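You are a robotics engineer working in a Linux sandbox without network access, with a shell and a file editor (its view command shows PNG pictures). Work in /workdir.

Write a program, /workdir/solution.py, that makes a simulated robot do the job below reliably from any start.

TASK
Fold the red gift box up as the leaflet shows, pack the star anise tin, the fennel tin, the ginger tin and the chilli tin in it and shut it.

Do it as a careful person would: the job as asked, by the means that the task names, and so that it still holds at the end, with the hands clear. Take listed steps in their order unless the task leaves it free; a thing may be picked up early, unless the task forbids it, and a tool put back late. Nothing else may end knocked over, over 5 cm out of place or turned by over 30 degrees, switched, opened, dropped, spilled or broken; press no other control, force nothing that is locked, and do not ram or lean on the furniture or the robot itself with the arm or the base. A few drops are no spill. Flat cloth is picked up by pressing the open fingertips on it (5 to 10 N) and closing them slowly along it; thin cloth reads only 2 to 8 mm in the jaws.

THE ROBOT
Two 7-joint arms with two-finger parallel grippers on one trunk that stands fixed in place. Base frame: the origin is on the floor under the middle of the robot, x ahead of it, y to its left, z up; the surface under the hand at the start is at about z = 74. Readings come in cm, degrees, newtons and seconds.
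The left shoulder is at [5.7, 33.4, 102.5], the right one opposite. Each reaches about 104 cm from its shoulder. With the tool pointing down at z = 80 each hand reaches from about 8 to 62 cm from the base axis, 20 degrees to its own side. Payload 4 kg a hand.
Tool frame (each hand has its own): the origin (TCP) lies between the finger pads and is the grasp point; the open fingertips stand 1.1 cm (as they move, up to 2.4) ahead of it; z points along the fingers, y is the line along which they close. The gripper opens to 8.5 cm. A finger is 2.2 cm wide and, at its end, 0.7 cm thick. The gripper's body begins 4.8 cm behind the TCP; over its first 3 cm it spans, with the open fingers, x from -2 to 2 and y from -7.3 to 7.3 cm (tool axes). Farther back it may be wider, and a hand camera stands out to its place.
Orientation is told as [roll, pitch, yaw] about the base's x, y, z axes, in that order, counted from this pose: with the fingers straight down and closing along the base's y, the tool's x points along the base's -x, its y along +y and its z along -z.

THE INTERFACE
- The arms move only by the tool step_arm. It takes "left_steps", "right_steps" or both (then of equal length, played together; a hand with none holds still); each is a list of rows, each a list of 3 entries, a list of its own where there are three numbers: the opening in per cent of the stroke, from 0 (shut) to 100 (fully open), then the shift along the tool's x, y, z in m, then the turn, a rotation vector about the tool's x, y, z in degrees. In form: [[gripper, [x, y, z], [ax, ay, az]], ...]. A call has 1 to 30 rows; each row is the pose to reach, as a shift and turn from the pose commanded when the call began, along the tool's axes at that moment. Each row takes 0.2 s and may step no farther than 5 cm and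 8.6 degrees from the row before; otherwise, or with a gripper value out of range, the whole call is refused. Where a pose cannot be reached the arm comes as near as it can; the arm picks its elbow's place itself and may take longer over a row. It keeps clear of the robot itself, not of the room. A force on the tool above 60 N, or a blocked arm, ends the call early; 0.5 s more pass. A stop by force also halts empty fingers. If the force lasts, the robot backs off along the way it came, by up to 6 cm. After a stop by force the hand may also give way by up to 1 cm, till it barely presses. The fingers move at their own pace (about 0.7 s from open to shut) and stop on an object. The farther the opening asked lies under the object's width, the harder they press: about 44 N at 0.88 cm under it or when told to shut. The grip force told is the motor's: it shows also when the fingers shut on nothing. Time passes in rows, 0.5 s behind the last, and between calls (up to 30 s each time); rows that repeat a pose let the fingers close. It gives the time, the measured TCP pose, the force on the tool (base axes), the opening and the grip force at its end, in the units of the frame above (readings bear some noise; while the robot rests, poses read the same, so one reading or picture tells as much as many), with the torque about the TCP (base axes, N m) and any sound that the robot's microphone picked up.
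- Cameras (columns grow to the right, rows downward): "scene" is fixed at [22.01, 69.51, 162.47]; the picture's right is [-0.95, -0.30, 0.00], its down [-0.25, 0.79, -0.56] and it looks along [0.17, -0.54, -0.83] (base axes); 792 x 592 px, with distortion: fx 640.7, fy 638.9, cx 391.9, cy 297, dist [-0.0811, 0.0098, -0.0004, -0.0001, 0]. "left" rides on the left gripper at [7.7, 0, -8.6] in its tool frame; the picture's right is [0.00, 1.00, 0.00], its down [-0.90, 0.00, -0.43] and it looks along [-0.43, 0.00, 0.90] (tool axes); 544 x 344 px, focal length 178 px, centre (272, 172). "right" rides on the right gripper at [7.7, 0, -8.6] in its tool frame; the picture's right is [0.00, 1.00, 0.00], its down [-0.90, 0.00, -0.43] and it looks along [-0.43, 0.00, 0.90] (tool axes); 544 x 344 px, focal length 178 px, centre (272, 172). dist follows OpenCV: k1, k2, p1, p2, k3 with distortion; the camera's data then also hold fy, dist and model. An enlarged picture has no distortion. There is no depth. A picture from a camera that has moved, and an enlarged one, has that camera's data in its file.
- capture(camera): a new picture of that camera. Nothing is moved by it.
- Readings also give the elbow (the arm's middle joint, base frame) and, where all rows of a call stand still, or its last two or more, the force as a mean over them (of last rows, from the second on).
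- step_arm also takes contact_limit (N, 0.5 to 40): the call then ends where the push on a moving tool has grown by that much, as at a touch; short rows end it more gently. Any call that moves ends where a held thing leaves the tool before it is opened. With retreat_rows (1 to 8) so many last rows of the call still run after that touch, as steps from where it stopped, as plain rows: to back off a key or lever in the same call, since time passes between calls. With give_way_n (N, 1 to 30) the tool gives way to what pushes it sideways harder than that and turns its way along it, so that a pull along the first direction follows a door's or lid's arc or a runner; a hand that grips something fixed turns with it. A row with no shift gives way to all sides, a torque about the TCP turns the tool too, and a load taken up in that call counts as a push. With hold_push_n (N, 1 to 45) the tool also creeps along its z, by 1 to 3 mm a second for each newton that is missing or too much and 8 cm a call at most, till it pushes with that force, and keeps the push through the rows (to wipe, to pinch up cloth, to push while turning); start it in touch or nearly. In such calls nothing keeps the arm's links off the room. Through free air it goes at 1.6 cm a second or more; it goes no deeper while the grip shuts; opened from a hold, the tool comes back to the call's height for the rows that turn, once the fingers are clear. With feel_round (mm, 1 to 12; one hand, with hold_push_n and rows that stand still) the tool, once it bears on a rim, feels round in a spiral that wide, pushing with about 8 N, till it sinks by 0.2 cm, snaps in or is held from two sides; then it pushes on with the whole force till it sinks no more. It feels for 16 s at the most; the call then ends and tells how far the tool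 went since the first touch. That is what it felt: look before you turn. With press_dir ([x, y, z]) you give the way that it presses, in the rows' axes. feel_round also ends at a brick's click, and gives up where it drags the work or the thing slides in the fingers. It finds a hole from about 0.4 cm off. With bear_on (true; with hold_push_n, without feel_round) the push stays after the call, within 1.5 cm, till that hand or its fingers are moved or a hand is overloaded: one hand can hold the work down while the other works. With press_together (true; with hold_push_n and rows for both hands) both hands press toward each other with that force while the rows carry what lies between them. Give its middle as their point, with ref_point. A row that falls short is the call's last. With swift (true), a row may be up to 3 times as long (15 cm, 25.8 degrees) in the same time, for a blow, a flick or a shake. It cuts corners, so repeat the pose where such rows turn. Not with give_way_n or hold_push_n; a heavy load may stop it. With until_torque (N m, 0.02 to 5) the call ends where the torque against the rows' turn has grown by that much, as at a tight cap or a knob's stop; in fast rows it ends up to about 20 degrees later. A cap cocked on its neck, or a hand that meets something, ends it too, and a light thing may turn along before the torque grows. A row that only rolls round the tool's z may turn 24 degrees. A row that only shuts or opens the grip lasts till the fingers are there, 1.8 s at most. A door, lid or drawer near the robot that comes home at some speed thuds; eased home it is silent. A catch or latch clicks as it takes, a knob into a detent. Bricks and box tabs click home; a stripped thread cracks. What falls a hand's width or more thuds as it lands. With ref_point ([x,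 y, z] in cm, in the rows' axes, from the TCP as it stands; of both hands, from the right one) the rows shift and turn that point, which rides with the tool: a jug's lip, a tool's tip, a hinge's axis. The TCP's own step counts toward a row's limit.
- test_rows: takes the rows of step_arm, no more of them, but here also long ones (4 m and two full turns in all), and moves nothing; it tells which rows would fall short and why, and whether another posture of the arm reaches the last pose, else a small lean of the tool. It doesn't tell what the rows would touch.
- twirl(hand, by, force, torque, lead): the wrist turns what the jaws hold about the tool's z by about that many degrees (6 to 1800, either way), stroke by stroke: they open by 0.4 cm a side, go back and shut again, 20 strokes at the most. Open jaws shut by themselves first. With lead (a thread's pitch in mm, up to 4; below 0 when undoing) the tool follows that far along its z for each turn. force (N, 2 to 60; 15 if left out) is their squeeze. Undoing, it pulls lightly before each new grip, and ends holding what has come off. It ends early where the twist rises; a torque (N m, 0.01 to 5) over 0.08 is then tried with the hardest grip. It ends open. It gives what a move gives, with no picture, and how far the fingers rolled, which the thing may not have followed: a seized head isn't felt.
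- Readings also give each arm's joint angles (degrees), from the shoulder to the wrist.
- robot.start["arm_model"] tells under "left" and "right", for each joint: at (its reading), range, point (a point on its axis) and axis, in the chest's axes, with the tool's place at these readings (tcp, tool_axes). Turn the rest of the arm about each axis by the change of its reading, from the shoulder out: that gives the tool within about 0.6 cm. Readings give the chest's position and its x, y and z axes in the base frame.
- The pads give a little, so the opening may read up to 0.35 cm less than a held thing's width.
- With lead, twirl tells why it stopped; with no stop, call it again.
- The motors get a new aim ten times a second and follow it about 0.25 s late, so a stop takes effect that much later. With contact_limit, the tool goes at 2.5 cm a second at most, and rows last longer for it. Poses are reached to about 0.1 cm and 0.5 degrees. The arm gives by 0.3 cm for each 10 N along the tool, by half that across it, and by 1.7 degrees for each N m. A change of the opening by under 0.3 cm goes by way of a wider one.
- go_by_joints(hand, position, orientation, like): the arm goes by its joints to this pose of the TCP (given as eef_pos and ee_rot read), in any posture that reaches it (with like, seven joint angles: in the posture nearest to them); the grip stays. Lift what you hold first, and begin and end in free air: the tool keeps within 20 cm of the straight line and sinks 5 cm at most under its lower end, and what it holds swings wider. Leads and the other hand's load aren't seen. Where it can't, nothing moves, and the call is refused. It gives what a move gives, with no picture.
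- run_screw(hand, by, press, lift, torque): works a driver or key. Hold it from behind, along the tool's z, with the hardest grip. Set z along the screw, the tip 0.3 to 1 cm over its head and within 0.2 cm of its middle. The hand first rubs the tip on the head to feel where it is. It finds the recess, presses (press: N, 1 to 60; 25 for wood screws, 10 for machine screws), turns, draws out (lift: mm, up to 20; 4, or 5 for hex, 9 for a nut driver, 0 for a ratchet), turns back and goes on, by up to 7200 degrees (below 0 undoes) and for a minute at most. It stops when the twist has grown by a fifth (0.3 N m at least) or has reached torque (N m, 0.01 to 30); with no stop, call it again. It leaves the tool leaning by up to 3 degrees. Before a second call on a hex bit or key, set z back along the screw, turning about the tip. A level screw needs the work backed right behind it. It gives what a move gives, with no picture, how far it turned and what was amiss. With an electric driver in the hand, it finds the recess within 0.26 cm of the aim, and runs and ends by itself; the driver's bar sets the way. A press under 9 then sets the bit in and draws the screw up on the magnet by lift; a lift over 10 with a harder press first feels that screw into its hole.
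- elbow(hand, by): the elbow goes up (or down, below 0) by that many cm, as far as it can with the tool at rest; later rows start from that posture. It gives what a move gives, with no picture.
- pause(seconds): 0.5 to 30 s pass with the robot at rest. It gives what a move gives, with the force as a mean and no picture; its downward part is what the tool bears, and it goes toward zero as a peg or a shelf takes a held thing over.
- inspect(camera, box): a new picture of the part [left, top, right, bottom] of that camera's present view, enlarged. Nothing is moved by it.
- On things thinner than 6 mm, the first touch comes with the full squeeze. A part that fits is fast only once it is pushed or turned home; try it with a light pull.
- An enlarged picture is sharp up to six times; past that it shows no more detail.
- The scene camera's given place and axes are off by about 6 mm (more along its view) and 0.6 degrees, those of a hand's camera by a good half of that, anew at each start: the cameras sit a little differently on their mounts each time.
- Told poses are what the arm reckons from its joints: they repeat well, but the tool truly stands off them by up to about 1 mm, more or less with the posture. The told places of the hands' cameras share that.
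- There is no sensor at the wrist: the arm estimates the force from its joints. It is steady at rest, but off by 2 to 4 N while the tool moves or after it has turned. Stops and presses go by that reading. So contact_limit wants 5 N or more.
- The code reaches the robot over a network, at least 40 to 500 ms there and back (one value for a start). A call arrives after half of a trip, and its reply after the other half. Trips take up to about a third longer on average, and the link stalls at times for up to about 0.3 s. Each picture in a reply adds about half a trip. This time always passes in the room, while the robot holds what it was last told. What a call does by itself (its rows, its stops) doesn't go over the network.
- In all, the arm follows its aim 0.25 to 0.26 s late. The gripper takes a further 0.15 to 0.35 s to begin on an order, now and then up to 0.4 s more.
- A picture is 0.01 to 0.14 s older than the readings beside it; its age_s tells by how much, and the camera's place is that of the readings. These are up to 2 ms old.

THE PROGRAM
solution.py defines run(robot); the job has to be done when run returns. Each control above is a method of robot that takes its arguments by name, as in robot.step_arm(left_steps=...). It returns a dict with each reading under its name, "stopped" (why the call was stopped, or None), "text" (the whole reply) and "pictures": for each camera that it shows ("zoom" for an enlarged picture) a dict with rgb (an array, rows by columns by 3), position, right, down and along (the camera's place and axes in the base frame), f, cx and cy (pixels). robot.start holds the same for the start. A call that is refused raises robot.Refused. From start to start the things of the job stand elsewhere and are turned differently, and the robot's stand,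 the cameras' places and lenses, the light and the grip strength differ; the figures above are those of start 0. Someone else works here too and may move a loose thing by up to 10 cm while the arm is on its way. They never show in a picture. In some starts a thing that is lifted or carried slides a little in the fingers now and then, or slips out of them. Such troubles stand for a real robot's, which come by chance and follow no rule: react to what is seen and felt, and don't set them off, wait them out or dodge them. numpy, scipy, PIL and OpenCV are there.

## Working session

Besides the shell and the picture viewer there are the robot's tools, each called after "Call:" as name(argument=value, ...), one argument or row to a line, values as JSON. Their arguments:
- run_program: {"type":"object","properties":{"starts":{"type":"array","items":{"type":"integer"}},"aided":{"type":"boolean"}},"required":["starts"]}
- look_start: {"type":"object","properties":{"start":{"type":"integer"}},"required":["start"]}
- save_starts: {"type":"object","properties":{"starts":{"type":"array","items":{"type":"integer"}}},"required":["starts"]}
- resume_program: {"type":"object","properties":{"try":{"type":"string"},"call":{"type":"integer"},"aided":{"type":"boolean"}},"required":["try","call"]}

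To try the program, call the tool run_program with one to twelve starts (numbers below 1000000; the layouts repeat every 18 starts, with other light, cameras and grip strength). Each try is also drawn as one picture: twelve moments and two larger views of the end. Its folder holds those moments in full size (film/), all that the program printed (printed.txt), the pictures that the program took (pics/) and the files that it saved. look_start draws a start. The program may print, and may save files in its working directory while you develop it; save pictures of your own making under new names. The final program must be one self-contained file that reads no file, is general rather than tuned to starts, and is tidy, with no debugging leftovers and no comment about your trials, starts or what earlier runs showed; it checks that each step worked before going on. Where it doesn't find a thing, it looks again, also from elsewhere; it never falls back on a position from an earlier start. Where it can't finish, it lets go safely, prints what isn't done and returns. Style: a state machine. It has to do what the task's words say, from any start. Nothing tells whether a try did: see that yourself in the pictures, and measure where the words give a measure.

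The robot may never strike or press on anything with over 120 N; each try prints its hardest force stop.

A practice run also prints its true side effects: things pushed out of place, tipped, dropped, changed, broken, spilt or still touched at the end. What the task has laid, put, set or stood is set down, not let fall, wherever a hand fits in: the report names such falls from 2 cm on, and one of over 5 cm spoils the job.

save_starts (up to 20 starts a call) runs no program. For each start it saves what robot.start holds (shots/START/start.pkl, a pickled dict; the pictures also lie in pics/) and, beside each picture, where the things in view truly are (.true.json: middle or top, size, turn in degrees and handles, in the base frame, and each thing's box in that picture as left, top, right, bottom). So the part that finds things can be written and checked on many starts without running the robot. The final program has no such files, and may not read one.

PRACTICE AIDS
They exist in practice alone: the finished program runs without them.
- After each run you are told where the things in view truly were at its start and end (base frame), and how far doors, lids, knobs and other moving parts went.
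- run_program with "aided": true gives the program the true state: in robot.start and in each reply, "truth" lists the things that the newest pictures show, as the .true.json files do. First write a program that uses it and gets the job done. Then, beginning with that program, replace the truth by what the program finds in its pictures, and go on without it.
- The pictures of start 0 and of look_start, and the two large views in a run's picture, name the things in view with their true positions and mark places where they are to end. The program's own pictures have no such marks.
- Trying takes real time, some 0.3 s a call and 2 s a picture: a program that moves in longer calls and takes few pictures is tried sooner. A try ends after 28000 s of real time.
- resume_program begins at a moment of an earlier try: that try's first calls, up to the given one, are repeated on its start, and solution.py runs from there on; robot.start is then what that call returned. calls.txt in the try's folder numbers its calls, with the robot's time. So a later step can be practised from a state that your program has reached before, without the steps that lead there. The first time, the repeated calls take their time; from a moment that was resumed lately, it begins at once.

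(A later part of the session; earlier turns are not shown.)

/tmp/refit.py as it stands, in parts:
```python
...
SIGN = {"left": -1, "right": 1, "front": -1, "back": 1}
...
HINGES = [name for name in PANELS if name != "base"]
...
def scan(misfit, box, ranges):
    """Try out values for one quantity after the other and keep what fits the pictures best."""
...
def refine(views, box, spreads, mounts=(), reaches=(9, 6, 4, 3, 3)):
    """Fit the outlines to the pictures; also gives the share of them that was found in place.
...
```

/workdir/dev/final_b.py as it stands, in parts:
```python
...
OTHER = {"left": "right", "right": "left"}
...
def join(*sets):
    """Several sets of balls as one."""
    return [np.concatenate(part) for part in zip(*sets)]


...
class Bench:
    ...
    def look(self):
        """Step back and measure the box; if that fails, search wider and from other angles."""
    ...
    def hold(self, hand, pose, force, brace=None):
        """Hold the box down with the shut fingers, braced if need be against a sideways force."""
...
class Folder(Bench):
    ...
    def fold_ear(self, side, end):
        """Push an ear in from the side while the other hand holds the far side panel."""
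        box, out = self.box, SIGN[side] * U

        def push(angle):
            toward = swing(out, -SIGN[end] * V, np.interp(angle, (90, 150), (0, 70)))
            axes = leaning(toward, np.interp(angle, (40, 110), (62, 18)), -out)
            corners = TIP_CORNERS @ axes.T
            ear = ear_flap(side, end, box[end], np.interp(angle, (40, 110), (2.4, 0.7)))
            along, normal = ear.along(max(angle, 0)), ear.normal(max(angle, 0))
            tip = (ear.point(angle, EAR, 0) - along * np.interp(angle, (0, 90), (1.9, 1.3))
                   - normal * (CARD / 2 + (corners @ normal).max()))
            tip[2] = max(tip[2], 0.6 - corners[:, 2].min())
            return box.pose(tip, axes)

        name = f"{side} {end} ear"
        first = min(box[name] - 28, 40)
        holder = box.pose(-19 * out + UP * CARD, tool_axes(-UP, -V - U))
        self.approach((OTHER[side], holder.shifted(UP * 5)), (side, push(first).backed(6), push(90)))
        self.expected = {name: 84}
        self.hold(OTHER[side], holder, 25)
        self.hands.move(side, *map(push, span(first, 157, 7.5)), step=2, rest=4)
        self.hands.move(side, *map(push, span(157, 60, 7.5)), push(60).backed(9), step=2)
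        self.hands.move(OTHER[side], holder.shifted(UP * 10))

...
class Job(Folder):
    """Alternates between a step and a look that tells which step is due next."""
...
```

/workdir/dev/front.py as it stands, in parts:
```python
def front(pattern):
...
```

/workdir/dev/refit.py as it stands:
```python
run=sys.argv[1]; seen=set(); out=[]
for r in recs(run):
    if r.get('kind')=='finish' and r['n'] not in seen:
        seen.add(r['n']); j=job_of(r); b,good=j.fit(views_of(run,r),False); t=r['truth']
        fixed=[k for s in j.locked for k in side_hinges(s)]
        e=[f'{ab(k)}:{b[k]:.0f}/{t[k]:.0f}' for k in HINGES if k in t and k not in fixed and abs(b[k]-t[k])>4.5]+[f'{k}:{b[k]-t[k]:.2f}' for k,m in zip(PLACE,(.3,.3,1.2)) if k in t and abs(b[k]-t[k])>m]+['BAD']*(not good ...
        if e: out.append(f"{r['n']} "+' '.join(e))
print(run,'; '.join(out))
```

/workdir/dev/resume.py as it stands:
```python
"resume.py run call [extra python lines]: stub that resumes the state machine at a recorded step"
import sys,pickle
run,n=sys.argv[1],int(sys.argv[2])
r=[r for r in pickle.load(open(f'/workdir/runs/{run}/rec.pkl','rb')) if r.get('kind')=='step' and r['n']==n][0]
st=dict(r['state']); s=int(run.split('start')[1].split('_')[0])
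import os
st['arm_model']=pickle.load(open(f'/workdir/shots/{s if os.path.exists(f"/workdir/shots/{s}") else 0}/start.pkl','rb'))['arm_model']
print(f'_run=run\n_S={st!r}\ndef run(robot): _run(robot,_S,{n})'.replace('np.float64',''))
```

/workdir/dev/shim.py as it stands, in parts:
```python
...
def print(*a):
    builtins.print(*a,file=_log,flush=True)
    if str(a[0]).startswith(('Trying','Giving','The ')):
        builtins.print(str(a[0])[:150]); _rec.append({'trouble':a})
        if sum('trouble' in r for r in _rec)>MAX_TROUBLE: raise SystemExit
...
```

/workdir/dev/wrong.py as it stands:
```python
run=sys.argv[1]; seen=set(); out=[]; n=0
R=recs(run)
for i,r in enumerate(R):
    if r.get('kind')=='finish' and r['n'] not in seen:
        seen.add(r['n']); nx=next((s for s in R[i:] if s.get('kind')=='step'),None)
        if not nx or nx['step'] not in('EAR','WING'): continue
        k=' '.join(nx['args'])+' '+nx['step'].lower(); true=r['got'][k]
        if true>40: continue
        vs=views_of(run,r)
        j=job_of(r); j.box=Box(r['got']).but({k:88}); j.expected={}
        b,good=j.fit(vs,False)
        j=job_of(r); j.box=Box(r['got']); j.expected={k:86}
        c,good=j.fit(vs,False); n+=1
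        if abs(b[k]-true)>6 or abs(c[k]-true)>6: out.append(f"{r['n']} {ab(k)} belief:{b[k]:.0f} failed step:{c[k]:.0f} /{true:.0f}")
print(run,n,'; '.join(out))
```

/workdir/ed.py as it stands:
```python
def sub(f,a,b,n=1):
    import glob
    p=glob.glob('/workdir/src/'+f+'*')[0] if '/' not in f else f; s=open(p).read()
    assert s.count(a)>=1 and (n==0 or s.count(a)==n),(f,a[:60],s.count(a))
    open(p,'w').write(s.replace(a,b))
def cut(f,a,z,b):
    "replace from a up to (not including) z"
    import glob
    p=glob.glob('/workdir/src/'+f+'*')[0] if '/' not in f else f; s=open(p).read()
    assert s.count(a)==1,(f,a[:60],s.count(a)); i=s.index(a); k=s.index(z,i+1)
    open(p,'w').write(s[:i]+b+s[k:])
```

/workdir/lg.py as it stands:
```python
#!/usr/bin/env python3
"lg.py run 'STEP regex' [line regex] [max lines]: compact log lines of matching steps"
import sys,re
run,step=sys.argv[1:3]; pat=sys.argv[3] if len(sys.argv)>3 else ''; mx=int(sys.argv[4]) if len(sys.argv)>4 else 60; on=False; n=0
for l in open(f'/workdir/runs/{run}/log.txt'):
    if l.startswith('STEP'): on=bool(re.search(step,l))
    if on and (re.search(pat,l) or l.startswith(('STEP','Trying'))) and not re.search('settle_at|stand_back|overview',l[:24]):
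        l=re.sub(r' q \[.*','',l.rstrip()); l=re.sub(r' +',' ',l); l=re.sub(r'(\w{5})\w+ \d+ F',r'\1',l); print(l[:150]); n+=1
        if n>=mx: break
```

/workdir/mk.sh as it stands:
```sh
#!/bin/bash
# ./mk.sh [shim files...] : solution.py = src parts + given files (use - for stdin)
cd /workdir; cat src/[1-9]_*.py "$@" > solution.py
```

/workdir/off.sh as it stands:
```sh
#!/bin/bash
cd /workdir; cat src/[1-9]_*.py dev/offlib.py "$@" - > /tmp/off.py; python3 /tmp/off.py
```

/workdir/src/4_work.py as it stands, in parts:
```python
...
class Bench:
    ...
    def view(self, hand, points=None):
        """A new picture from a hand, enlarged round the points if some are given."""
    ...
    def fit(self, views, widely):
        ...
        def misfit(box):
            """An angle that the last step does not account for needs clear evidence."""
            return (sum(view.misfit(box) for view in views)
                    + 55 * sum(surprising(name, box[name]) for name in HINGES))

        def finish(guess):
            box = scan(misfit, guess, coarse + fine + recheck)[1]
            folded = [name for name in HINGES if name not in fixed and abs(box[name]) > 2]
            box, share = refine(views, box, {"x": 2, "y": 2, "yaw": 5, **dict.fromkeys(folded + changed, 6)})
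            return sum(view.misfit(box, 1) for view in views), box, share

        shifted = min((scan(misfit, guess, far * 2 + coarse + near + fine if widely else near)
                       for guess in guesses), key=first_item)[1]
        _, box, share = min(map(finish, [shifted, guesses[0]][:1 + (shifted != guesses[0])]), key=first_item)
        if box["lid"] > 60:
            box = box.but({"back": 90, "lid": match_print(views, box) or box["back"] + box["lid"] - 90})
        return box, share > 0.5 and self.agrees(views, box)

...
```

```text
truly, parts that move: red gift box front wall turns from 90 (shut) to 0 (open) degrees: 0 at the start, 0 to 161.2 on the way, 86.1 at the end; red gift box left front ear turns from 90 (shut) to 0 (open) degrees: -0 at the start, -74.1 to 155.5 on the way, 89.5 at the end; red gift box left outer wall turns from 90 (shut) to 0 (open) degrees: 0 at the start, -0.1 to 90.5 on the way, 89.6 at the end; red gift box back wall turns from 90 (shut) to 0 (open) degrees: -0 at the start, -0.1 to 91.3 on the way, 91.3 at the end; red gift box right front ear turns from 90 (shut) to 0 (open) degrees: -0 at the start, -74.1 to 152.8 on the way, 89.5 at the end; red gift box right outer wall turns from 90 (shut) to 0 (open) degrees: 0 at the start, -1.3 to 91.1 on the way, 89.5 at the end; red gift box left wall top turns from 90 (shut) to 0 (open) degrees: 0 at the start, -0.7 to 99.2 on the way, 91.7 at the end; red gift box left back ear turns from 90 (shut) to 0 (open) degrees: 0 at the start, -24.4 to 154.6 on the way, 89.5 at the end
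The box is folded, packed and shut.

start 224: the program ran to its end; ended at 1203 s after 441 calls; force stops 0; side effects: none; picture: runs/069_start224/film.png
truly, at the start (base frame, cm): red gift box middle [49.9, 16.7, 74.1], turned 27.0 degrees; star anise tin middle [38.6, -21.4, 76.0], turned 22.0 degrees; red gift box inside top [49.7, 17.1, 74.3], turned 27.0 degrees; fennel tin middle [33.8, -27.5, 76.0], turned 47.0 degrees; ginger tin middle [44.8, -26.2, 76.0], turned 72.0 degrees; chilli tin middle [40.0, -32.3, 76.0], turned 97.0 degrees; red gift box left front ear middle [42.6, 2.9, 74.1], turned to -0.0 degrees (shut 90.0, open 0.0); red gift box left outer wall middle [37.9, 10.7, 74.1], turned to 0.0 degrees (shut 90.0, open 0.0); red gift box front wall middle [54.0, 8.5, 74.1], turned to 0.0 degrees (shut 90.0, open 0.0); red gift box left wall top middle [34.9, 9.2, 74.1], turned to 0.0 degrees (shut 90.0, open 0.0); red gift box left inner wall middle [31.9, 7.7, 74.1], turned to 0.0 degrees (shut 90.0, open 0.0); spice tray middle [39.3, -26.9, 74.6], turned 52.0 degrees; red gift box left back ear middle [34.4, 19.1, 74.1], turned to 0.0 degrees (shut 90.0, open 0.0); red gift box back wall middle [45.7, 25.0, 74.1], turned to -0.0 degrees (shut 90.0, open 0.0); red t-shirt middle [68.8, -38.2, 78.8], its own corners (two of the hem, then the upper outer ends) [[78.2, -37.4, 74.7], [67.8, -40.1, 74.6], [76.9, -25.3, 75.6], [75.7, -44.2, 74.5]], the middle of its top edge [57.8, -35.0, 74.9], 12% lying open; red gift box right front ear middle [65.3, 14.4, 74.1], turned to -0.0 degrees (shut 90.0, open 0.0)
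truly, at the end (base frame, cm): red gift box middle [44.0, 16.1, 74.1], turned -90.0 degrees; red gift box right wall top middle [44.0, 6.1, 80.2], turned to 90.9 degrees (shut 90.0, open 0.0); red gift box left wall top middle [44.1, 26.1, 80.2], turned to 92.2 degrees (shut 90.0, open 0.0); red gift box right lid wing middle [44.0, 6.9, 77.8], turned to 89.1 degrees (shut 90.0, open 0.0); red gift box right front ear middle [40.4, 6.1, 77.2], turned to 89.5 degrees (shut 90.0, open 0.0); red gift box right outer wall middle [44.0, 5.8, 77.2], turned to 89.5 degrees (shut 90.0, open 0.0); red gift box left lid wing middle [44.1, 25.4, 77.8], turned to 89.0 degrees (shut 90.0, open 0.0); red gift box left front ear middle [40.5, 26.1, 77.2], turned to 89.5 degrees (shut 90.0, open 0.0); red gift box left outer wall middle [44.1, 26.5, 77.2], turned to 89.6 degrees (shut 90.0, open 0.0); red gift box left inner wall middle [44.1, 25.8, 77.2], turned to 87.1 degrees (shut 90.0, open 0.0); red gift box lid middle [44.1, 16.1, 80.0], turned to 90.7 degrees (shut 90.0, open 0.0); red gift box tuck flap middle [38.1, 16.1, 77.1], turned to 88.8 degrees (shut 90.0, open 0.0); red gift box front wall middle [37.7, 16.1, 77.2], turned to 86.9 degrees (shut 90.0, open 0.0); red gift box back wall middle [50.1, 16.1, 77.2], turned to 91.3 degrees (shut 90.0, open 0.0); spice tray middle [39.3, -26.9, 74.6], turned 52.0 degrees
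truly, parts that move: red gift box left front ear turns from 90 (shut) to 0 (open) degrees: -0 at the start, -74.3 to 155.5 on the way, 89.5 at the end; red gift box left outer wall turns from 90 (shut) to 0 (open) degrees: 0 at the start, -0.1 to 90.5 on the way, 89.6 at the end; red gift box front wall turns from 90 (shut) to 0 (open) degrees: 0 at the start, 0 to 161.2 on the way, 86.9 at the end; red gift box left wall top turns from 90 (shut) to 0 (open) degrees: 0 at the start, -0.7 to 98.1 on the way, 92.2 at the end; red gift box left inner wall turns from 90 (shut) to 0 (open) degrees: 0 at the start, 0 to 110.1 on the way, 87.1 at the end; red gift box left back ear turns from 90 (shut) to 0 (open) degrees: 0 at the start, -25 to 155 on the way, 89.5 at the end; red gift box back wall turns from 90 (shut) to 0 (open) degrees: -0 at the start, -0.1 to 91.3 on the way, 91.3 at the end; red gift box right front ear turns from 90 (shut) to 0 (open) degrees: -0 at the start, -74.3 to 153.6 on the way, 89.5 at the end
The box is folded, packed and shut.
```

```bash
cd /workdir; cat > dev/sheet.py <<'E'
import sys,glob,cv2,numpy as np
A=[];B=[]
for d in sorted(glob.glob(f'/workdir/runs/{sys.argv[1]}_*')):
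    z=sorted(glob.glob(d+'/pics/*_zoom.png'),key=lambda f:int(f.split('/')[-1].split('_')[0]))
    for L,f in((A,z[-3]),(B,z[-2])):
        im=cv2.resize(cv2.imread(f),(320,240),interpolation=cv2.INTER_AREA); im=(255*(im/255)**.7).astype(np.uint8)
        cv2.putText(im,d.split('start')[1],(4,20),0,.7,(255,255,0),2); L.append(im)
for L,n in((A,'a'),(B,'b')):
    L+=[L[0]*0]*(-len(L)%4); cv2.imwrite(f'/tmp/{n}.png',np.vstack([np.hstack(L[i:i+4]) for i in range(0,len(L),4)]))
E
python3 dev/sheet.py 069
```

```text
(no output)
```

View /tmp/a.png

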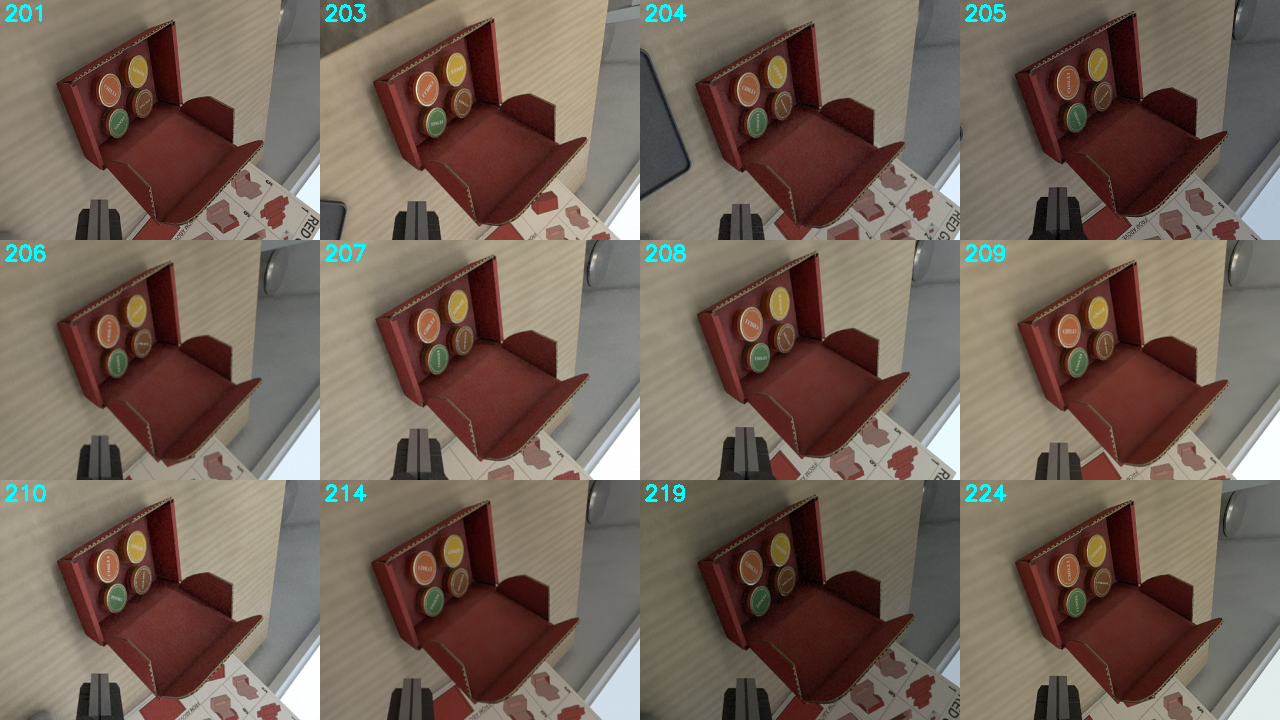

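```bash
cd /workdir && echo "STOP_AFTER='TIN'" | ./mk.sh dev/shim.py - && tail -1 solution.py
```

```text
STOP_AFTER='TIN'
```

Call:
run_program(
  starts=[203,204],
  aided=true,
)

```text
start 203: the program ran to its end; ended at 968 s after 340 calls; force stops 0; side effects: none; picture: runs/070_start203/film.png
truly, at the start (base frame, cm): red gift box middle [46.0, 31.6, 74.1], turned -83.0 degrees; star anise tin middle [50.6, -23.6, 76.0], turned -164.0 degrees; red gift box inside top [46.4, 31.7, 74.3], turned -83.0 degrees; fennel tin middle [56.1, -18.0, 76.0], turned -139.0 degrees; ginger tin middle [45.0, -18.1, 76.0], turned -114.0 degrees; chilli tin middle [50.5, -12.5, 76.0], turned -89.0 degrees; red gift box right outer wall middle [47.5, 18.3, 74.1], turned to 0.0 degrees (shut 90.0, open 0.0); spice tray middle [50.5, -18.0, 74.6], turned -134.0 degrees; red gift box right back ear middle [56.5, 20.1, 74.1], turned to 0.0 degrees (shut 90.0, open 0.0); red gift box right wall top middle [47.9, 15.0, 74.1], turned to 0.0 degrees (shut 90.0, open 0.0); red gift box back wall middle [55.1, 32.7, 74.1], turned to -0.0 degrees (shut 90.0, open 0.0); red gift box right inner wall middle [48.3, 11.7, 74.1], turned to 0.0 degrees (shut 90.0, open 0.0); red gift box right front ear middle [38.5, 17.9, 74.1], turned to -0.0 degrees (shut 90.0, open 0.0); red gift box front wall middle [36.8, 30.5, 74.1], turned to 0.0 degrees (shut 90.0, open 0.0); red gift box right lid wing middle [65.5, 22.4, 74.1], turned to 0.0 degrees (shut 90.0, open 0.0); red gift box lid middle [64.1, 33.8, 74.1], turned to 0.0 degrees (shut 90.0, open 0.0)
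truly, at the end (base frame, cm): red gift box middle [43.9, 16.1, 74.1], turned -90.0 degrees; star anise tin middle [50.6, -23.6, 76.0], turned -164.0 degrees; red gift box inside top [44.3, 16.1, 74.3], turned -90.0 degrees; fennel tin middle [56.1, -18.0, 76.0], turned -139.0 degrees; ginger tin middle [45.0, -18.1, 76.0], turned -114.0 degrees; chilli tin middle [50.5, -12.5, 76.0], turned -89.0 degrees; red gift box left lid wing middle [50.5, 25.4, 86.7], turned to 88.0 degrees (shut 90.0, open 0.0); red gift box right lid wing middle [50.4, 6.9, 86.7], turned to 89.3 degrees (shut 90.0, open 0.0); red gift box left wall top middle [43.9, 26.1, 80.2], turned to 92.6 degrees (shut 90.0, open 0.0); red gift box right wall top middle [43.8, 6.1, 80.2], turned to 91.5 degrees (shut 90.0, open 0.0); red gift box left front ear middle [40.4, 26.1, 77.2], turned to 89.5 degrees (shut 90.0, open 0.0); red gift box left outer wall middle [43.9, 26.5, 77.2], turned to 89.5 degrees (shut 90.0, open 0.0); red gift box left inner wall middle [43.9, 25.8, 77.2], turned to 86.8 degrees (shut 90.0, open 0.0); red gift box tuck flap middle [53.1, 16.1, 93.8], turned to 52.6 degrees (shut 90.0, open 0.0); red gift box left back ear middle [47.6, 26.1, 77.3], turned to 89.5 degrees (shut 90.0, open 0.0); red gift box right front ear middle [40.3, 6.1, 77.2], turned to 89.5 degrees (shut 90.0, open 0.0)
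truly, parts that move: red gift box right outer wall turns from 90 (shut) to 0 (open) degrees: 0 at the start, -2.4 to 90.5 on the way, 89.6 at the end; red gift box right back ear turns from 90 (shut) to 0 (open) degrees: 0 at the start, -4.6 to 156.2 on the way, 89.6 at the end; red gift box right wall top turns from 90 (shut) to 0 (open) degrees: 0 at the start, -0.7 to 98.1 on the way, 91.5 at the end; red gift box back wall turns from 90 (shut) to 0 (open) degrees: -0 at the start, -0.1 to 91.2 on the way, 84.8 at the end; red gift box right inner wall turns from 90 (shut) to 0 (open) degrees: 0 at the start, 0 to 110.9 on the way, 87.8 at the end; red gift box right front ear turns from 90 (shut) to 0 (open) degrees: -0 at the start, -73.5 to 152.4 on the way, 89.5 at the end; red gift box front wall turns from 90 (shut) to 0 (open) degrees: 0 at the start, 0 to 161 on the way, 87 at the end; red gift box right lid wing turns from 90 (shut) to 0 (open) degrees: 0 at the start, -2.7 to 163.6 on the way, 89.3 at the end

start 204: the program ran to its end; ended at 952 s after 352 calls; force stops 0; side effects: none; picture: runs/070_start204/film.png
truly, at the start (base frame, cm): red gift box middle [31.2, 26.7, 74.1], turned -91.0 degrees; star anise tin middle [42.8, -4.3, 76.0], turned -35.0 degrees; red gift box inside top [31.6, 26.7, 74.3], turned -91.0 degrees; fennel tin middle [35.0, -3.7, 76.0], turned -10.0 degrees; ginger tin middle [42.2, -12.1, 76.0], turned 15.0 degrees; chilli tin middle [34.4, -11.5, 76.0], turned 40.0 degrees; red gift box lid middle [49.4, 26.5, 74.1], turned to -0.0 degrees (shut 90.0, open 0.0); spice tray middle [38.6, -7.9, 74.6], turned -5.0 degrees; red gift box back wall middle [40.4, 26.6, 74.1], turned to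 -0.0 degrees (shut 90.0, open 0.0); red gift box left lid wing middle [49.6, 37.9, 74.1], turned to 0.0 degrees (shut 90.0, open 0.0); red gift box tuck flap middle [58.1, 26.4, 74.1], turned to -0.0 degrees (shut 90.0, open 0.0); red gift box left back ear middle [40.4, 39.3, 74.1], turned to 0.0 degrees (shut 90.0, open 0.0); red gift box right lid wing middle [49.4, 15.0, 74.1], turned to 0.0 degrees (shut 90.0, open 0.0); red gift box right back ear middle [40.1, 13.8, 74.1], turned to 0.0 degrees (shut 90.0, open 0.0); red gift box left outer wall middle [31.3, 40.1, 74.1], turned to 0.0 degrees (shut 90.0, open 0.0); red t-shirt middle [63.8, -28.3, 78.8], its own corners (two of the hem, then the upper outer ends) [[73.2, -27.4, 74.7], [62.8, -30.2, 74.6], [71.9, -15.3, 75.6], [70.7, -34.2, 74.5]], the middle of its top edge [52.8, -25.0, 74.9], 12% lying open
truly, at the end (base frame, cm): red gift box middle [44.0, 15.8, 74.1], turned -91.0 degrees; star anise tin middle [42.8, -4.3, 76.0], turned -35.0 degrees; red gift box inside top [44.4, 15.8, 74.3], turned -91.0 degrees; fennel tin middle [35.0, -3.7, 76.0], turned -10.0 degrees; ginger tin middle [42.2, -12.1, 76.0], turned 15.0 degrees; chilli tin middle [34.4, -11.5, 76.0], turned 40.0 degrees; red gift box left lid wing middle [50.5, 25.0, 86.7], turned to 88.5 degrees (shut 90.0, open 0.0); red gift box right lid wing middle [50.3, 6.5, 86.7], turned to 89.2 degrees (shut 90.0, open 0.0); red gift box left wall top middle [44.1, 25.9, 80.2], turned to 92.9 degrees (shut 90.0, open 0.0); red gift box right wall top middle [43.9, 5.8, 80.3], turned to 89.7 degrees (shut 90.0, open 0.0); red gift box left front ear middle [40.5, 25.9, 77.2], turned to 89.5 degrees (shut 90.0, open 0.0); red gift box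 left outer wall middle [44.1, 26.2, 77.2], turned to 89.5 degrees (shut 90.0, open 0.0); red gift box left inner wall middle [44.1, 25.5, 77.2], turned to 86.4 degrees (shut 90.0, open 0.0); red gift box tuck flap middle [52.9, 15.8, 93.9], turned to 51.7 degrees (shut 90.0, open 0.0); red gift box left back ear middle [47.8, 25.8, 77.3], turned to 89.5 degrees (shut 90.0, open 0.0); red gift box right outer wall middle [43.9, 5.5, 77.2], turned to 89.5 degrees (shut 90.0, open 0.0)
truly, parts that move: red gift box lid turns from 90 (shut) to 0 (open) degrees: -0 at the start, -38.4 to 0.2 on the way, -12.9 at the end; red gift box back wall turns from 90 (shut) to 0 (open) degrees: -0 at the start, -0.1 to 91.3 on the way, 84.8 at the end; red gift box left lid wing turns from 90 (shut) to 0 (open) degrees: 0 at the start, 0 to 162.9 on the way, 88.5 at the end; red gift box tuck flap turns from 90 (shut) to 0 (open) degrees: -0 at the start, -0 to 109 on the way, 51.7 at the end; red gift box left back ear turns from 90 (shut) to 0 (open) degrees: 0 at the start, -24.4 to 153.8 on the way, 89.5 at the end; red gift box right lid wing turns from 90 (shut) to 0 (open) degrees: 0 at the start, 0 to 166.7 on the way, 89.2 at the end; red gift box right back ear turns from 90 (shut) to 0 (open) degrees: 0 at the start, -5.2 to 158.1 on the way, 89.5 at the end; red gift box left outer wall turns from 90 (shut) to 0 (open) degrees: 0 at the start, 0 to 90.5 on the way, 89.5 at the end
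Trying to slide the box to x 44, y 16: the box is no longer where it was
```

```bash
cd /workdir && cp dev/final_b.py solution.py; python3 dev/edge.py 070; for s in 203 204; do grep -E "^STEP|Trying" runs/070_start$s/log.txt | cut -c1-60 | sed 's/STEP //; s/ t .*//' | tr '\n' '|'; echo; done; ./lg.py 070_start203 'FRONT_EDGE' '' 18 | cut -c1-120
```

```text
070 203 L5 r n 4 base 1 end 16 net 15 side 4 z 7 | after 16 F 39 slip -0.1
070 204 L6 r n 7 base 0 end 14 net 14 side 4 z 4 | after 15 F 41 slip -0.2
SURVEY call 0|FRONT_EDGE call 33|FRONT_WALL call 56|SLIDE 40 28 call 74|HANDLE call 89|BACK_WALL call 106|SLIDE 43 28 call 124|EAR left front call 137|EAR left back call 153|EAR right front call 169|EAR right back call 184|SIDE_WALL right call 198|SIDE_WALL left call 242|SLIDE 44 16 call 277|WING left call 290|WING right call 306|TUCK call 320|TIN star anise call 340|
SURVEY call 0|FRONT_EDGE call 28|FRONT_WALL call 57|SLIDE 31 30 call 75|HANDLE call 88|BACK_WALL call 105|SLIDE 43 30 call 123|EAR left front call 136|EAR left back call 152|EAR right front call 168|EAR right back call 183|SIDE_WALL right call 197|SIDE_WALL left call 240|SLIDE 44 16 call 275|Trying to slide the box to x 44, y 16: the box is no longer |SLIDE 44 16 call 285|WING left call 298|WING right call 318|TUCK call 332|TIN star anise call 352|
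STEP FRONT_EDGE call 33 t 104.9
 . 34 s l appro [0 0 1] w 0.0 13.6 x=46.0 y=31.6 yaw=-83.1 
 . 35 s r appro [-1 0 1] w 0.0 18.2 x=46.0 y=31.6 yaw=-83.1 
 approach 37 share 0.62 miss 254/97835 err [-0.1 0.03 -0.12] |
 . 38 s l hold 1036 F [1 0 3] w 0.0 14.0 x=46.0 y=31.6 yaw=-83.1 
 . 39 s l press 458 F [-8 2 37] w 0.0 12.8 x=46.0 y=31.6 yaw=-83.1 
 . 40 s l press 458 F [-1 2 38] w 0.0 12.5 x=46.0 y=31.6 yaw=-83.1 
 . 41 s l press 458 F [ 2 0 37] w 0.0 13.2 x=46.0 y=31.6 yaw=-83.1 
 . 42 s r meet_ [-1 0 0] w 0.0 18.9 x=46.0 y=31.6 yaw=-83.1 
 . 43 s r meet_ [-6 -2 3] w 0.0 12.9 x=46.0 y=31.6 yaw=-83.1 
 . 44 s r meet_ [-11 -5 6] w 0.0 13.2 x=46.0 y=31.6 yaw=-83.1 
 . 45 s r meet_ [-14 -6 6] w 0.0 13.0 x=46.0 y=31.6 yaw=-83.1 
 . 46 s r meet_ [-15 -6 7] w 0.0 12.3 x=46.0 y=31.6 yaw=-83.1 
 . 47 s r lift_ [-17 -5 8] w 0.0 13.6 F=39 x=46.1 y=31.7 yaw=-83.5 
 . 48 s r lift_ [0 0 1] w 0.0 18.5 F=15 x=46.1 y=31.7 yaw=-83.5 
 . 49 s r lift_ [0 0 0] w 0.0 19.0 F=15 x=46.1 y=31.7 yaw=-83.5 
 . 50 s r lift_ [-4 -2 0] w 0.0 13.3 F=95 x=46.1 y=31.7 yaw=-83.5 
 . 51 s r lift_ [-1 -1 0] w 0.0 18.7 F=48 x=46.1 y=31.7 yaw=-83.5 
```

```bash
cd /workdir && sed -n 34,52p runs/069_start203/calls.txt | tr '\n' '|'; echo; for r in 069_start204 069_start201 069_start209; do awk '$4=="inspect"{if($1!=p+1)printf "%s ",$1; p=$1}' runs/$r/calls.txt; echo; done; sed -n '/    def press/,/    def touch/p' src/2_hands.py; grep -E "approach 2(7|8)[0-9]|finish 2(7|8)[0-9]" runs/070_start204/log.txt | cut -c1-150
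```

```text
34 114.9 s step_arm|35 120.8 s step_arm|36 121.0 s capture|37 121.3 s capture|38 122.8 s step_arm|39 124.5 s step_arm|40 127.2 s step_arm|41 129.8 s step_arm|42 131.1 s step_arm|43 133.6 s step_arm|44 135.3 s step_arm|45 136.8 s step_arm|46 138.1 s step_arm|47 141.2 s step_arm|48 143.3 s step_arm|49 146.1 s step_arm|50 152.9 s step_arm|51 157.2 s step_arm|52 157.4 s inspect|
11 16 23 53 70 83 100 118 131 147 160 176 192 207 222 265 300 313 330 348 367 375 377 379 391 399 401 413 421 423 435 443 445 457 476 
11 16 23 51 69 84 101 119 132 148 164 179 194 236 269 282 298 312 331 339 341 353 361 363 375 383 385 397 405 407 419 438 
10 14 20 48 67 86 103 121 134 150 166 181 195 239 274 287 303 317 337 345 347 359 367 369 381 388 390 396 403 405 418 426 428 440 459 
    def press(self, hand, force, keep=False, shifts=()):
        """Press straight down, also during some shifts; with keep, till the hand is moved again."""
        pose = self.aim[hand]
        self.send(hand, [pose] * 5 + [pose.shifted(shift) for shift in shifts],
                  hold_push_n=force, bear_on=keep, press_dir=(-UP @ pose.axes).tolist())
        self.resync(hand)
        require(not self.reading["stopped"], self.reading["stopped"])

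    def touch(self, hand, pose, force):
  finish 275 share 0.57 miss 80/95671 err [0.22 0.3  0.08] lt:90/94 | x=44.0 y=29.5 yaw=-93.4 
  finish 275 share 0.58 miss 58/96738 err [0.22 0.29 0.06] lt:90/94 | x=44.0 y=29.5 yaw=-93.4 
  approach 279 share 0.63 miss 110/43324 err [ 0.16 -0.13  0.85]  |  
  finish 285 share 0.57 miss 68/96443 err [0.24 0.28 0.05] lt:90/94 | x=44.0 y=29.5 yaw=-93.4 
  finish 285 share 0.57 miss 68/96429 err [0.24 0.28 0.05] lt:90/94 | x=44.0 y=29.5 yaw=-93.4 
  approach 289 share 0.60 miss 202/43248 err [ 0.13 -0.11  0.88]  |  
```

```bash
cd /workdir && ./off.sh dev/front.py <<'E' | cut -c1-200
front('070*')
E
python3 - <<'E'
import glob,cv2,numpy as np
d='/workdir/runs/069_start204'
fs=sorted((f for f in glob.glob(d+'/pics/*.png') if '/000_' not in f),key=lambda f:int(f.split('/')[-1].split('_')[0]))
L=[l.split() for l in open(d+'/calls.txt')]
ns=[int(l[0]) for l in L if l[-1] in('capture','inspect')]; P=dict(zip(ns[::-1],fs[::-1]))
print([(l[0],l[1],l[3][:3]) for l in L[130:149]])
ims=[cv2.resize(cv2.imread(P[n]),(400,280)) for n in (131,147,176,132,148,177)]
cv2.imwrite('/tmp/a.png',np.vstack([np.hstack(ims[:3]),np.hstack(ims[3:])]))
E
```

```text
70_203 EDGE l u5 lean [-8  8] cam [-0.7  0.7] F [ 0  2 37] mv [-0.1 -0.1] gap 3.9 g 13.2 
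70_203 WALL l u3 lean [-12  -1] cam [-0.7  0.7] F [-1  2 33] mv [-0.2 -0.1] gap 5.4 g 13.0 
70_204 EDGE l u6 lean [ 0 10] cam [-0.7  0.7] F [ 0  4 38] mv [ 0.  -0.2] gap 0.9 g 21.6 
70_204 WALL l u5 lean [ 0 11] cam [-0.7  0.7] F [-1  4 33] mv [-0.2 -0.1] gap 2.4 g 22.0 
[('131', '365.5', 'ins'), ('132', '365.7', 'ins'), ('133', '373.2', 'ste'), ('134', '379.9', 'ste'), ('135', '382.1', 'ste'), ('136', '382.2', 'cap'), ('137', '382.3', 'cap'), ('138', '383.7', 'ste'), ('139', '385.3', 'ste'), ('140', '391.9', 'ste'), ('141', '394.3', 'ste'), ('142', '398.9', 'ste'), ('143', '400.0', 'ste'), ('144', '403.4', 'ste'), ('145', '410.1', 'ste'), ('146', '412.3', 'ste'), ('147', '412.4', 'ins'), ('148', '412.5', 'ins'), ('149', '420.5', 'ste')]
```

View /tmp/a.png

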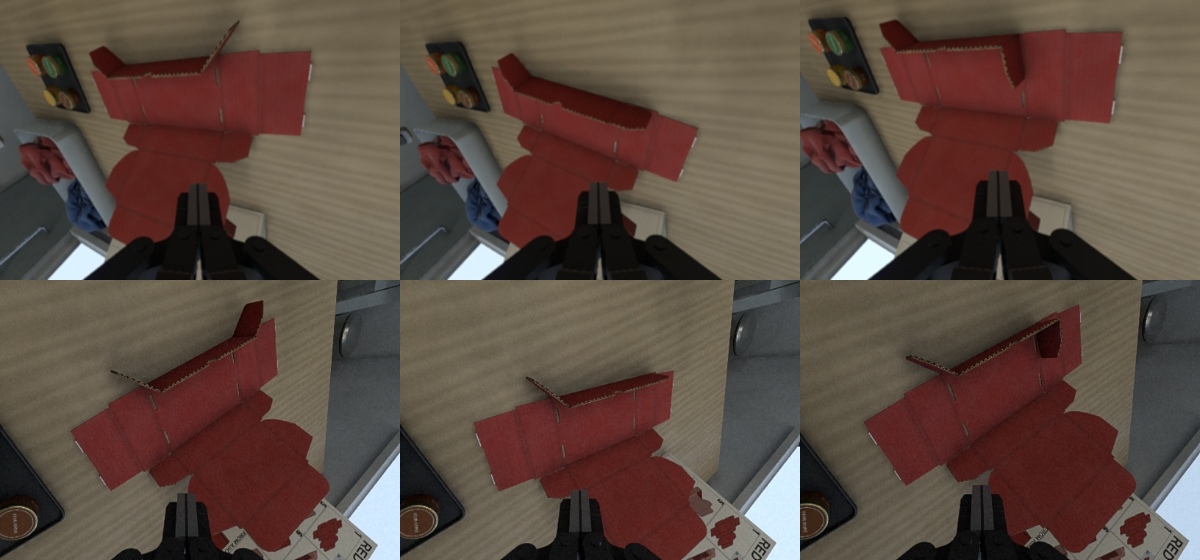

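```bash
cd /workdir; python3 - <<'E'
import re,glob,collections
D=collections.defaultdict(list)
for d in sorted(glob.glob('runs/06[248]_*')+glob.glob('runs/070_*')):
    for part in open(d+'/log.txt').read().split('STEP ')[1:]:
        name=' '.join(w for w in part.split(' call')[0].split() if not w.isdigit())
        if name.startswith(('SLIDE','SURV','TIN')): continue
        Y=[float(y) for y in re.findall(r' yaw=(\S+)',part)]
        if Y: D[name].append((round(abs(Y[-1]-Y[0]),1),d[6:8]+'_'+d.split('start')[1]))
for k,v in D.items():
    v.sort(); print(k,len(v),'median',v[len(v)//2][0],'top',v[-3:])
E
./lg.py 070_start204 'EAR left front' '' 12 | cut -c1-130
```

```text
FRONT_EDGE 33 median 0.0 top [(0.6, '62_33'), (0.6, '70_203'), (0.8, '62_19')]
FRONT_WALL 29 median 0.5 top [(1.4, '64_41'), (1.8, '62_33'), (2.2, '62_24')]
HANDLE 27 median 0.0 top [(0.0, '70_203'), (0.0, '70_204'), (0.5, '62_26')]
BACK_WALL 27 median 0.0 top [(0.5, '64_38'), (0.5, '64_48'), (0.5, '64_52')]
EAR left front 25 median 1.1 top [(1.7, '64_53'), (2.2, '64_42'), (2.5, '70_204')]
EAR left back 27 median 0.0 top [(0.2, '70_204'), (0.4, '62_31'), (0.4, '62_34')]
EAR right front 27 median 0.0 top [(0.5, '62_29'), (0.5, '64_38'), (1.1, '68_116')]
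EAR right back 31 median 0.0 top [(0.4, '62_19'), (0.4, '62_19'), (0.5, '70_203')]
SIDE_WALL right 26 median 1.7 top [(1.8, '64_43'), (1.8, '64_53'), (1.9, '64_38')]
SIDE_WALL left 28 median 0.5 top [(1.1, '64_52'), (1.2, '64_40'), (1.8, '64_36')]
WING left 23 median 0.0 top [(0.0, '64_53'), (0.0, '70_203'), (0.0, '70_204')]
WING right 24 median 0.0 top [(0.0, '64_53'), (0.0, '70_203'), (0.0, '70_204')]
TUCK 23 median 0.1 top [(0.5, '70_203'), (0.6, '62_26'), (0.6, '62_33')]
LID 21 median 0.0 top [(0.5, '62_34'), (0.5, '64_40'), (0.5, '64_41')]
STEP EAR left front call 136 t 373.7
 . 137 s r appro [1 0 2] w 0.0 23.1 F=96 B=60 rfe=-43 x=43.0 y=29.9 yaw=-90.0 
 . 138 s l appro [1 0 1] w 0.0 25.7 lfe=-43 rfe=-43 x=43.0 y=29.9 yaw=-90.0 
 . 139 s l appro [3 0 1] w 0.0 25.3 lfe=-43 rfe=-43 x=43.0 y=29.9 yaw=-90.0 
 approach 141 share 0.78 miss 379/110881 err [0.06 0.11 0.25] |
 . 142 s r hold 1036 F [2 1 2] w 0.0 23.0 lfe=-43 rfe=-43 x=43.0 y=29.9 yaw=-90.0 
 . 143 s r press 458 F [-6 -6 26] w 0.0 22.3 lfe=-43 rfe=-43 x=43.0 y=29.9 yaw=-90.0 
 . 144 s l fold_ [2 3 1] w 0.0 25.6 F=91 lfe=133 lbe=5 rfe=-43 x=44.0 y=30.0 yaw=-92.3 
 . 145 s l fold_ [3 1 2] w 0.0 26.0 F=88 lfe=164 lbe=5 rfe=-43 x=44.0 y=30.0 yaw=-92.3 
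 . 146 s l fold_ [3 0 1] w 0.0 25.6 lfe=88 rfe=-43 x=44.0 y=30.0 yaw=-92.3 
 . 147 s r fold_ [-1 0 1] w 0.0 22.8 lfe=88 rfe=-43 x=44.0 y=30.0 yaw=-92.5 
 finish 152 share 0.87 miss 82/70393 err [0.21 0.18 0.05] | lfe=88 rfe=-43 x=44.0 y=30.0 yaw=-92.5
```

```bash
cd /workdir && python3 - <<'E'
from ed import *
sub('5','self.hold(OTHER[side], holder, 25)','self.hold(OTHER[side], holder, 36)')
E
(python3 dev/resume.py 070_start204 136; cat <<'E'
STOP_AFTER='SIDE_WALL'
_jr=Job.run
def jr(j): j.look(); _jr(j)
Job.run=jr
E
) | ./mk.sh dev/shim.py -
```

```text
(no output)
```

Call:
resume_program(
  try="069_start204",
  call=132,
  aided=true,
)

```text
start 204: the program ran to its end; ended at 544 s after 65 calls; force stops 0; side effects: none; picture: runs/071_start204/film.png
truly, at the start (base frame, cm): red gift box middle [31.2, 26.7, 74.1], turned -91.0 degrees; star anise tin middle [42.8, -4.3, 76.0], turned -35.0 degrees; red gift box inside top [31.6, 26.7, 74.3], turned -91.0 degrees; fennel tin middle [35.0, -3.7, 76.0], turned -10.0 degrees; ginger tin middle [42.2, -12.1, 76.0], turned 15.0 degrees; chilli tin middle [34.4, -11.5, 76.0], turned 40.0 degrees; red gift box lid middle [49.4, 26.5, 74.1], turned to -0.0 degrees (shut 90.0, open 0.0); spice tray middle [38.6, -7.9, 74.6], turned -5.0 degrees; red gift box back wall middle [40.4, 26.6, 74.1], turned to -0.0 degrees (shut 90.0, open 0.0); red gift box left lid wing middle [49.6, 37.9, 74.1], turned to 0.0 degrees (shut 90.0, open 0.0); red gift box tuck flap middle [58.1, 26.4, 74.1], turned to -0.0 degrees (shut 90.0, open 0.0); red gift box left back ear middle [40.4, 39.3, 74.1], turned to 0.0 degrees (shut 90.0, open 0.0); red gift box right lid wing middle [49.4, 15.0, 74.1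], turned to 0.0 degrees (shut 90.0, open 0.0); red gift box right back ear middle [40.1, 13.8, 74.1], turned to 0.0 degrees (shut 90.0, open 0.0); red gift box left outer wall middle [31.3, 40.1, 74.1], turned to 0.0 degrees (shut 90.0, open 0.0); red t-shirt middle [63.8, -28.3, 78.8], its own corners (two of the hem, then the upper outer ends) [[73.2, -27.4, 74.7], [62.8, -30.2, 74.6], [71.9, -15.3, 75.6], [70.7, -34.2, 74.5]], the middle of its top edge [52.8, -25.0, 74.9], 12% lying open
truly, at the end (base frame, cm): red gift box middle [43.8, 30.0, 74.2], turned -92.0 degrees; star anise tin middle [42.8, -4.3, 76.0], turned -35.0 degrees; red gift box inside top [44.2, 30.0, 74.3], turned -92.0 degrees; fennel tin middle [35.0, -3.7, 76.0], turned -10.0 degrees; ginger tin middle [42.2, -12.1, 76.0], turned 15.0 degrees; chilli tin middle [34.4, -11.5, 76.0], turned 40.0 degrees; red gift box left lid wing middle [55.9, 41.1, 85.0], turned to 0.4 degrees (shut 90.0, open 0.0); red gift box right lid wing middle [55.2, 18.2, 85.0], turned to 0.5 degrees (shut 90.0, open 0.0); red gift box left front ear middle [40.7, 40.3, 77.1], turned to 85.0 degrees (shut 90.0, open 0.0); red gift box left back ear middle [49.1, 40.0, 78.0], turned to 86.4 degrees (shut 90.0, open 0.0); red gift box left inner wall middle [44.3, 50.1, 74.1], turned to 1.0 degrees (shut 90.0, open 0.0); red gift box right front ear middle [40.1, 19.7, 77.1], turned to 81.5 degrees (shut 90.0, open 0.0); red gift box left wall top middle [44.2, 46.8, 74.2], turned to -1.0 degrees (shut 90.0, open 0.0); red gift box right back ear middle [48.6, 19.7, 78.0], turned to 87.0 degrees (shut 90.0, open 0.0); red gift box left outer wall middle [44.2, 43.4, 74.2], turned to 0.0 degrees (shut 90.0, open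 0.0); red gift box right inner wall middle [43.2, 9.9, 74.2], turned to 0.7 degrees (shut 90.0, open 0.0)
truly, parts that move: red gift box lid turns from 90 (shut) to 0 (open) degrees: -0 at the start, -0 to 0.2 on the way, 0.1 at the end; red gift box back wall turns from 90 (shut) to 0 (open) degrees: -0 at the start, -0.1 to 63 on the way, 62.4 at the end; red gift box left lid wing turns from 90 (shut) to 0 (open) degrees: 0 at the start, 0 to 0.5 on the way, 0.4 at the end; red gift box tuck flap turns from 90 (shut) to 0 (open) degrees: -0 at the start, -0 to -0 on the way, -0 at the end; red gift box left back ear turns from 90 (shut) to 0 (open) degrees: 0 at the start, -24.7 to 155.4 on the way, 86.4 at the end; red gift box right lid wing turns from 90 (shut) to 0 (open) degrees: 0 at the start, 0 to 0.6 on the way, 0.5 at the end; red gift box right back ear turns from 90 (shut) to 0 (open) degrees: 0 at the start, -5.7 to 156.5 on the way, 87 at the end; red gift box left outer wall turns from 90 (shut) to 0 (open) degrees: 0 at the start, 0 to 0.1 on the way, 0 at the end
```

```bash
cd /workdir && cp dev/final_b.py solution.py; ./lg.py 071_start204 'EAR' 'press|finish' 20 | cut -c1-140
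```

```text
STEP EAR left front call 140 t 372.7
 . 147 s r press 458 F [-8 -9 34] w 0.0 22.2 lfe=-43 rfe=-43 x=43.1 y=29.9 yaw=-90.0 
 finish 156 share 0.87 miss 82/70833 err [0.22 0.15 0.09] | lfe=85 rfe=-43 x=43.7 y=30.0 yaw=-91.7
 finish 156 share 0.86 miss 82/71271 err [0.21 0.16 0.12] lw:104/0 | lfe=85 rfe=-43 x=43.7 y=30.0 yaw=-91.7
STEP EAR left back call 156 t 419.2
 . 163 s r press 458 F [-7 -8 32] w 0.0 22.2 lbe=5 rfe=-43 x=43.7 y=30.0 yaw=-91.7 
 finish 172 share 0.84 miss 97/86082 err [0.19 0.12 0.13] | lfe=85 lbe=86 rfe=-43 x=43.7 y=30.0 yaw=-91.7
STEP EAR right front call 172 t 467.1
 . 178 s l press 458 F [-6 -3 35] w 0.0 22.2 lfe=85 lbe=86 rfe=-43 x=43.7 y=30.0 yaw=-91.7 
 finish 187 share 0.84 miss 45/83134 err [0.16 0.15 0.24] | lfe=85 lbe=86 rfe=82 x=43.8 y=30.0 yaw=-91.7
STEP EAR right back call 187 t 509.7
 . 193 s l press 458 F [-7 -3 37] w 0.0 22.1 lfe=85 lbe=86 x=43.8 y=30.0 yaw=-91.7 
 finish 201 share 0.83 miss 31/85102 err [0.17 0.17 0.27] | lfe=85 lbe=86 rfe=82 rbe=87 x=43.8 y=30.0 yaw=-91.7
```

```bash
cd /workdir && python3 - <<'E'
from ed import *
sub('5','self.hold(OTHER[side], holder, 36)','self.hold(OTHER[side], holder, 33, brace=-SIGN[end] * V)')
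cut('4','        def finish(guess):','        if box["lid"] > 60:','''        def finish(box):
            folded = [name for name in HINGES if name not in fixed and abs(box[name]) > 2]
            box, share = refine(views, box, {"x": 2, "y": 2, "yaw": 5, **dict.fromkeys(folded + changed, 6)})
            return sum(view.misfit(box, 1) for view in views), box, share

        shifted = min((scan(misfit, guess, far * 2 + coarse + near + fine if widely else near)
                       for guess in guesses), key=first_item)[1]
        seeds = [shifted, guesses[0]][:1 + (shifted != guesses[0])]
        _, box, share = min((finish(scan(misfit, seed, coarse + fine)[1]) for seed in seeds), key=first_item)

        # The small flaps can only be judged once the walls that they hang on are fitted.
        checked = scan(misfit, box, recheck)[1]
        if checked != box:
            _, box, share = finish(checked)
''')
E
sed -n '/def fit/,/def look/p' src/4_work.py | tail -22
(python3 dev/resume.py 070_start204 136; cat <<'E'
STOP_AFTER='SIDE_WALL'
_jr=Job.run
def jr(j): j.look(); _jr(j)
Job.run=jr
E
) | ./mk.sh dev/shim.py -
cat src/[1-9]_*.py dev/offlib.py dev/refit.py > /tmp/refit.py; cat src/[1-9]_*.py dev/offlib.py dev/wrong.py > /tmp/wrong.py; export OMP_NUM_THREADS=1
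(ls runs | grep -E '^(06[48]|070)_' | xargs -P 2 -n1 python3 /tmp/refit.py > /tmp/refit.out 2>&1; ls runs | grep -E '^(06[48]|070)_' | xargs -P 2 -n1 python3 /tmp/wrong.py > /tmp/wrong.out 2>&1; touch /tmp/reg.done) > /dev/null 2>&1 &
```

```text
            return (sum(view.misfit(box) for view in views)
                    + 55 * sum(surprising(name, box[name]) for name in HINGES))

        def finish(box):
            folded = [name for name in HINGES if name not in fixed and abs(box[name]) > 2]
            box, share = refine(views, box, {"x": 2, "y": 2, "yaw": 5, **dict.fromkeys(folded + changed, 6)})
            return sum(view.misfit(box, 1) for view in views), box, share

        shifted = min((scan(misfit, guess, far * 2 + coarse + near + fine if widely else near)
                       for guess in guesses), key=first_item)[1]
        seeds = [shifted, guesses[0]][:1 + (shifted != guesses[0])]
        _, box, share = min((finish(scan(misfit, seed, coarse + fine)[1]) for seed in seeds), key=first_item)

        # The small flaps can only be judged once the walls that they hang on are fitted.
        checked = scan(misfit, box, recheck)[1]
        if checked != box:
            _, box, share = finish(checked)
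        if box["lid"] > 60:
            box = box.but({"back": 90, "lid": match_print(views, box) or box["back"] + box["lid"] - 90})
        return box, share > 0.5 and self.agrees(views, box)

    def look(self):
```

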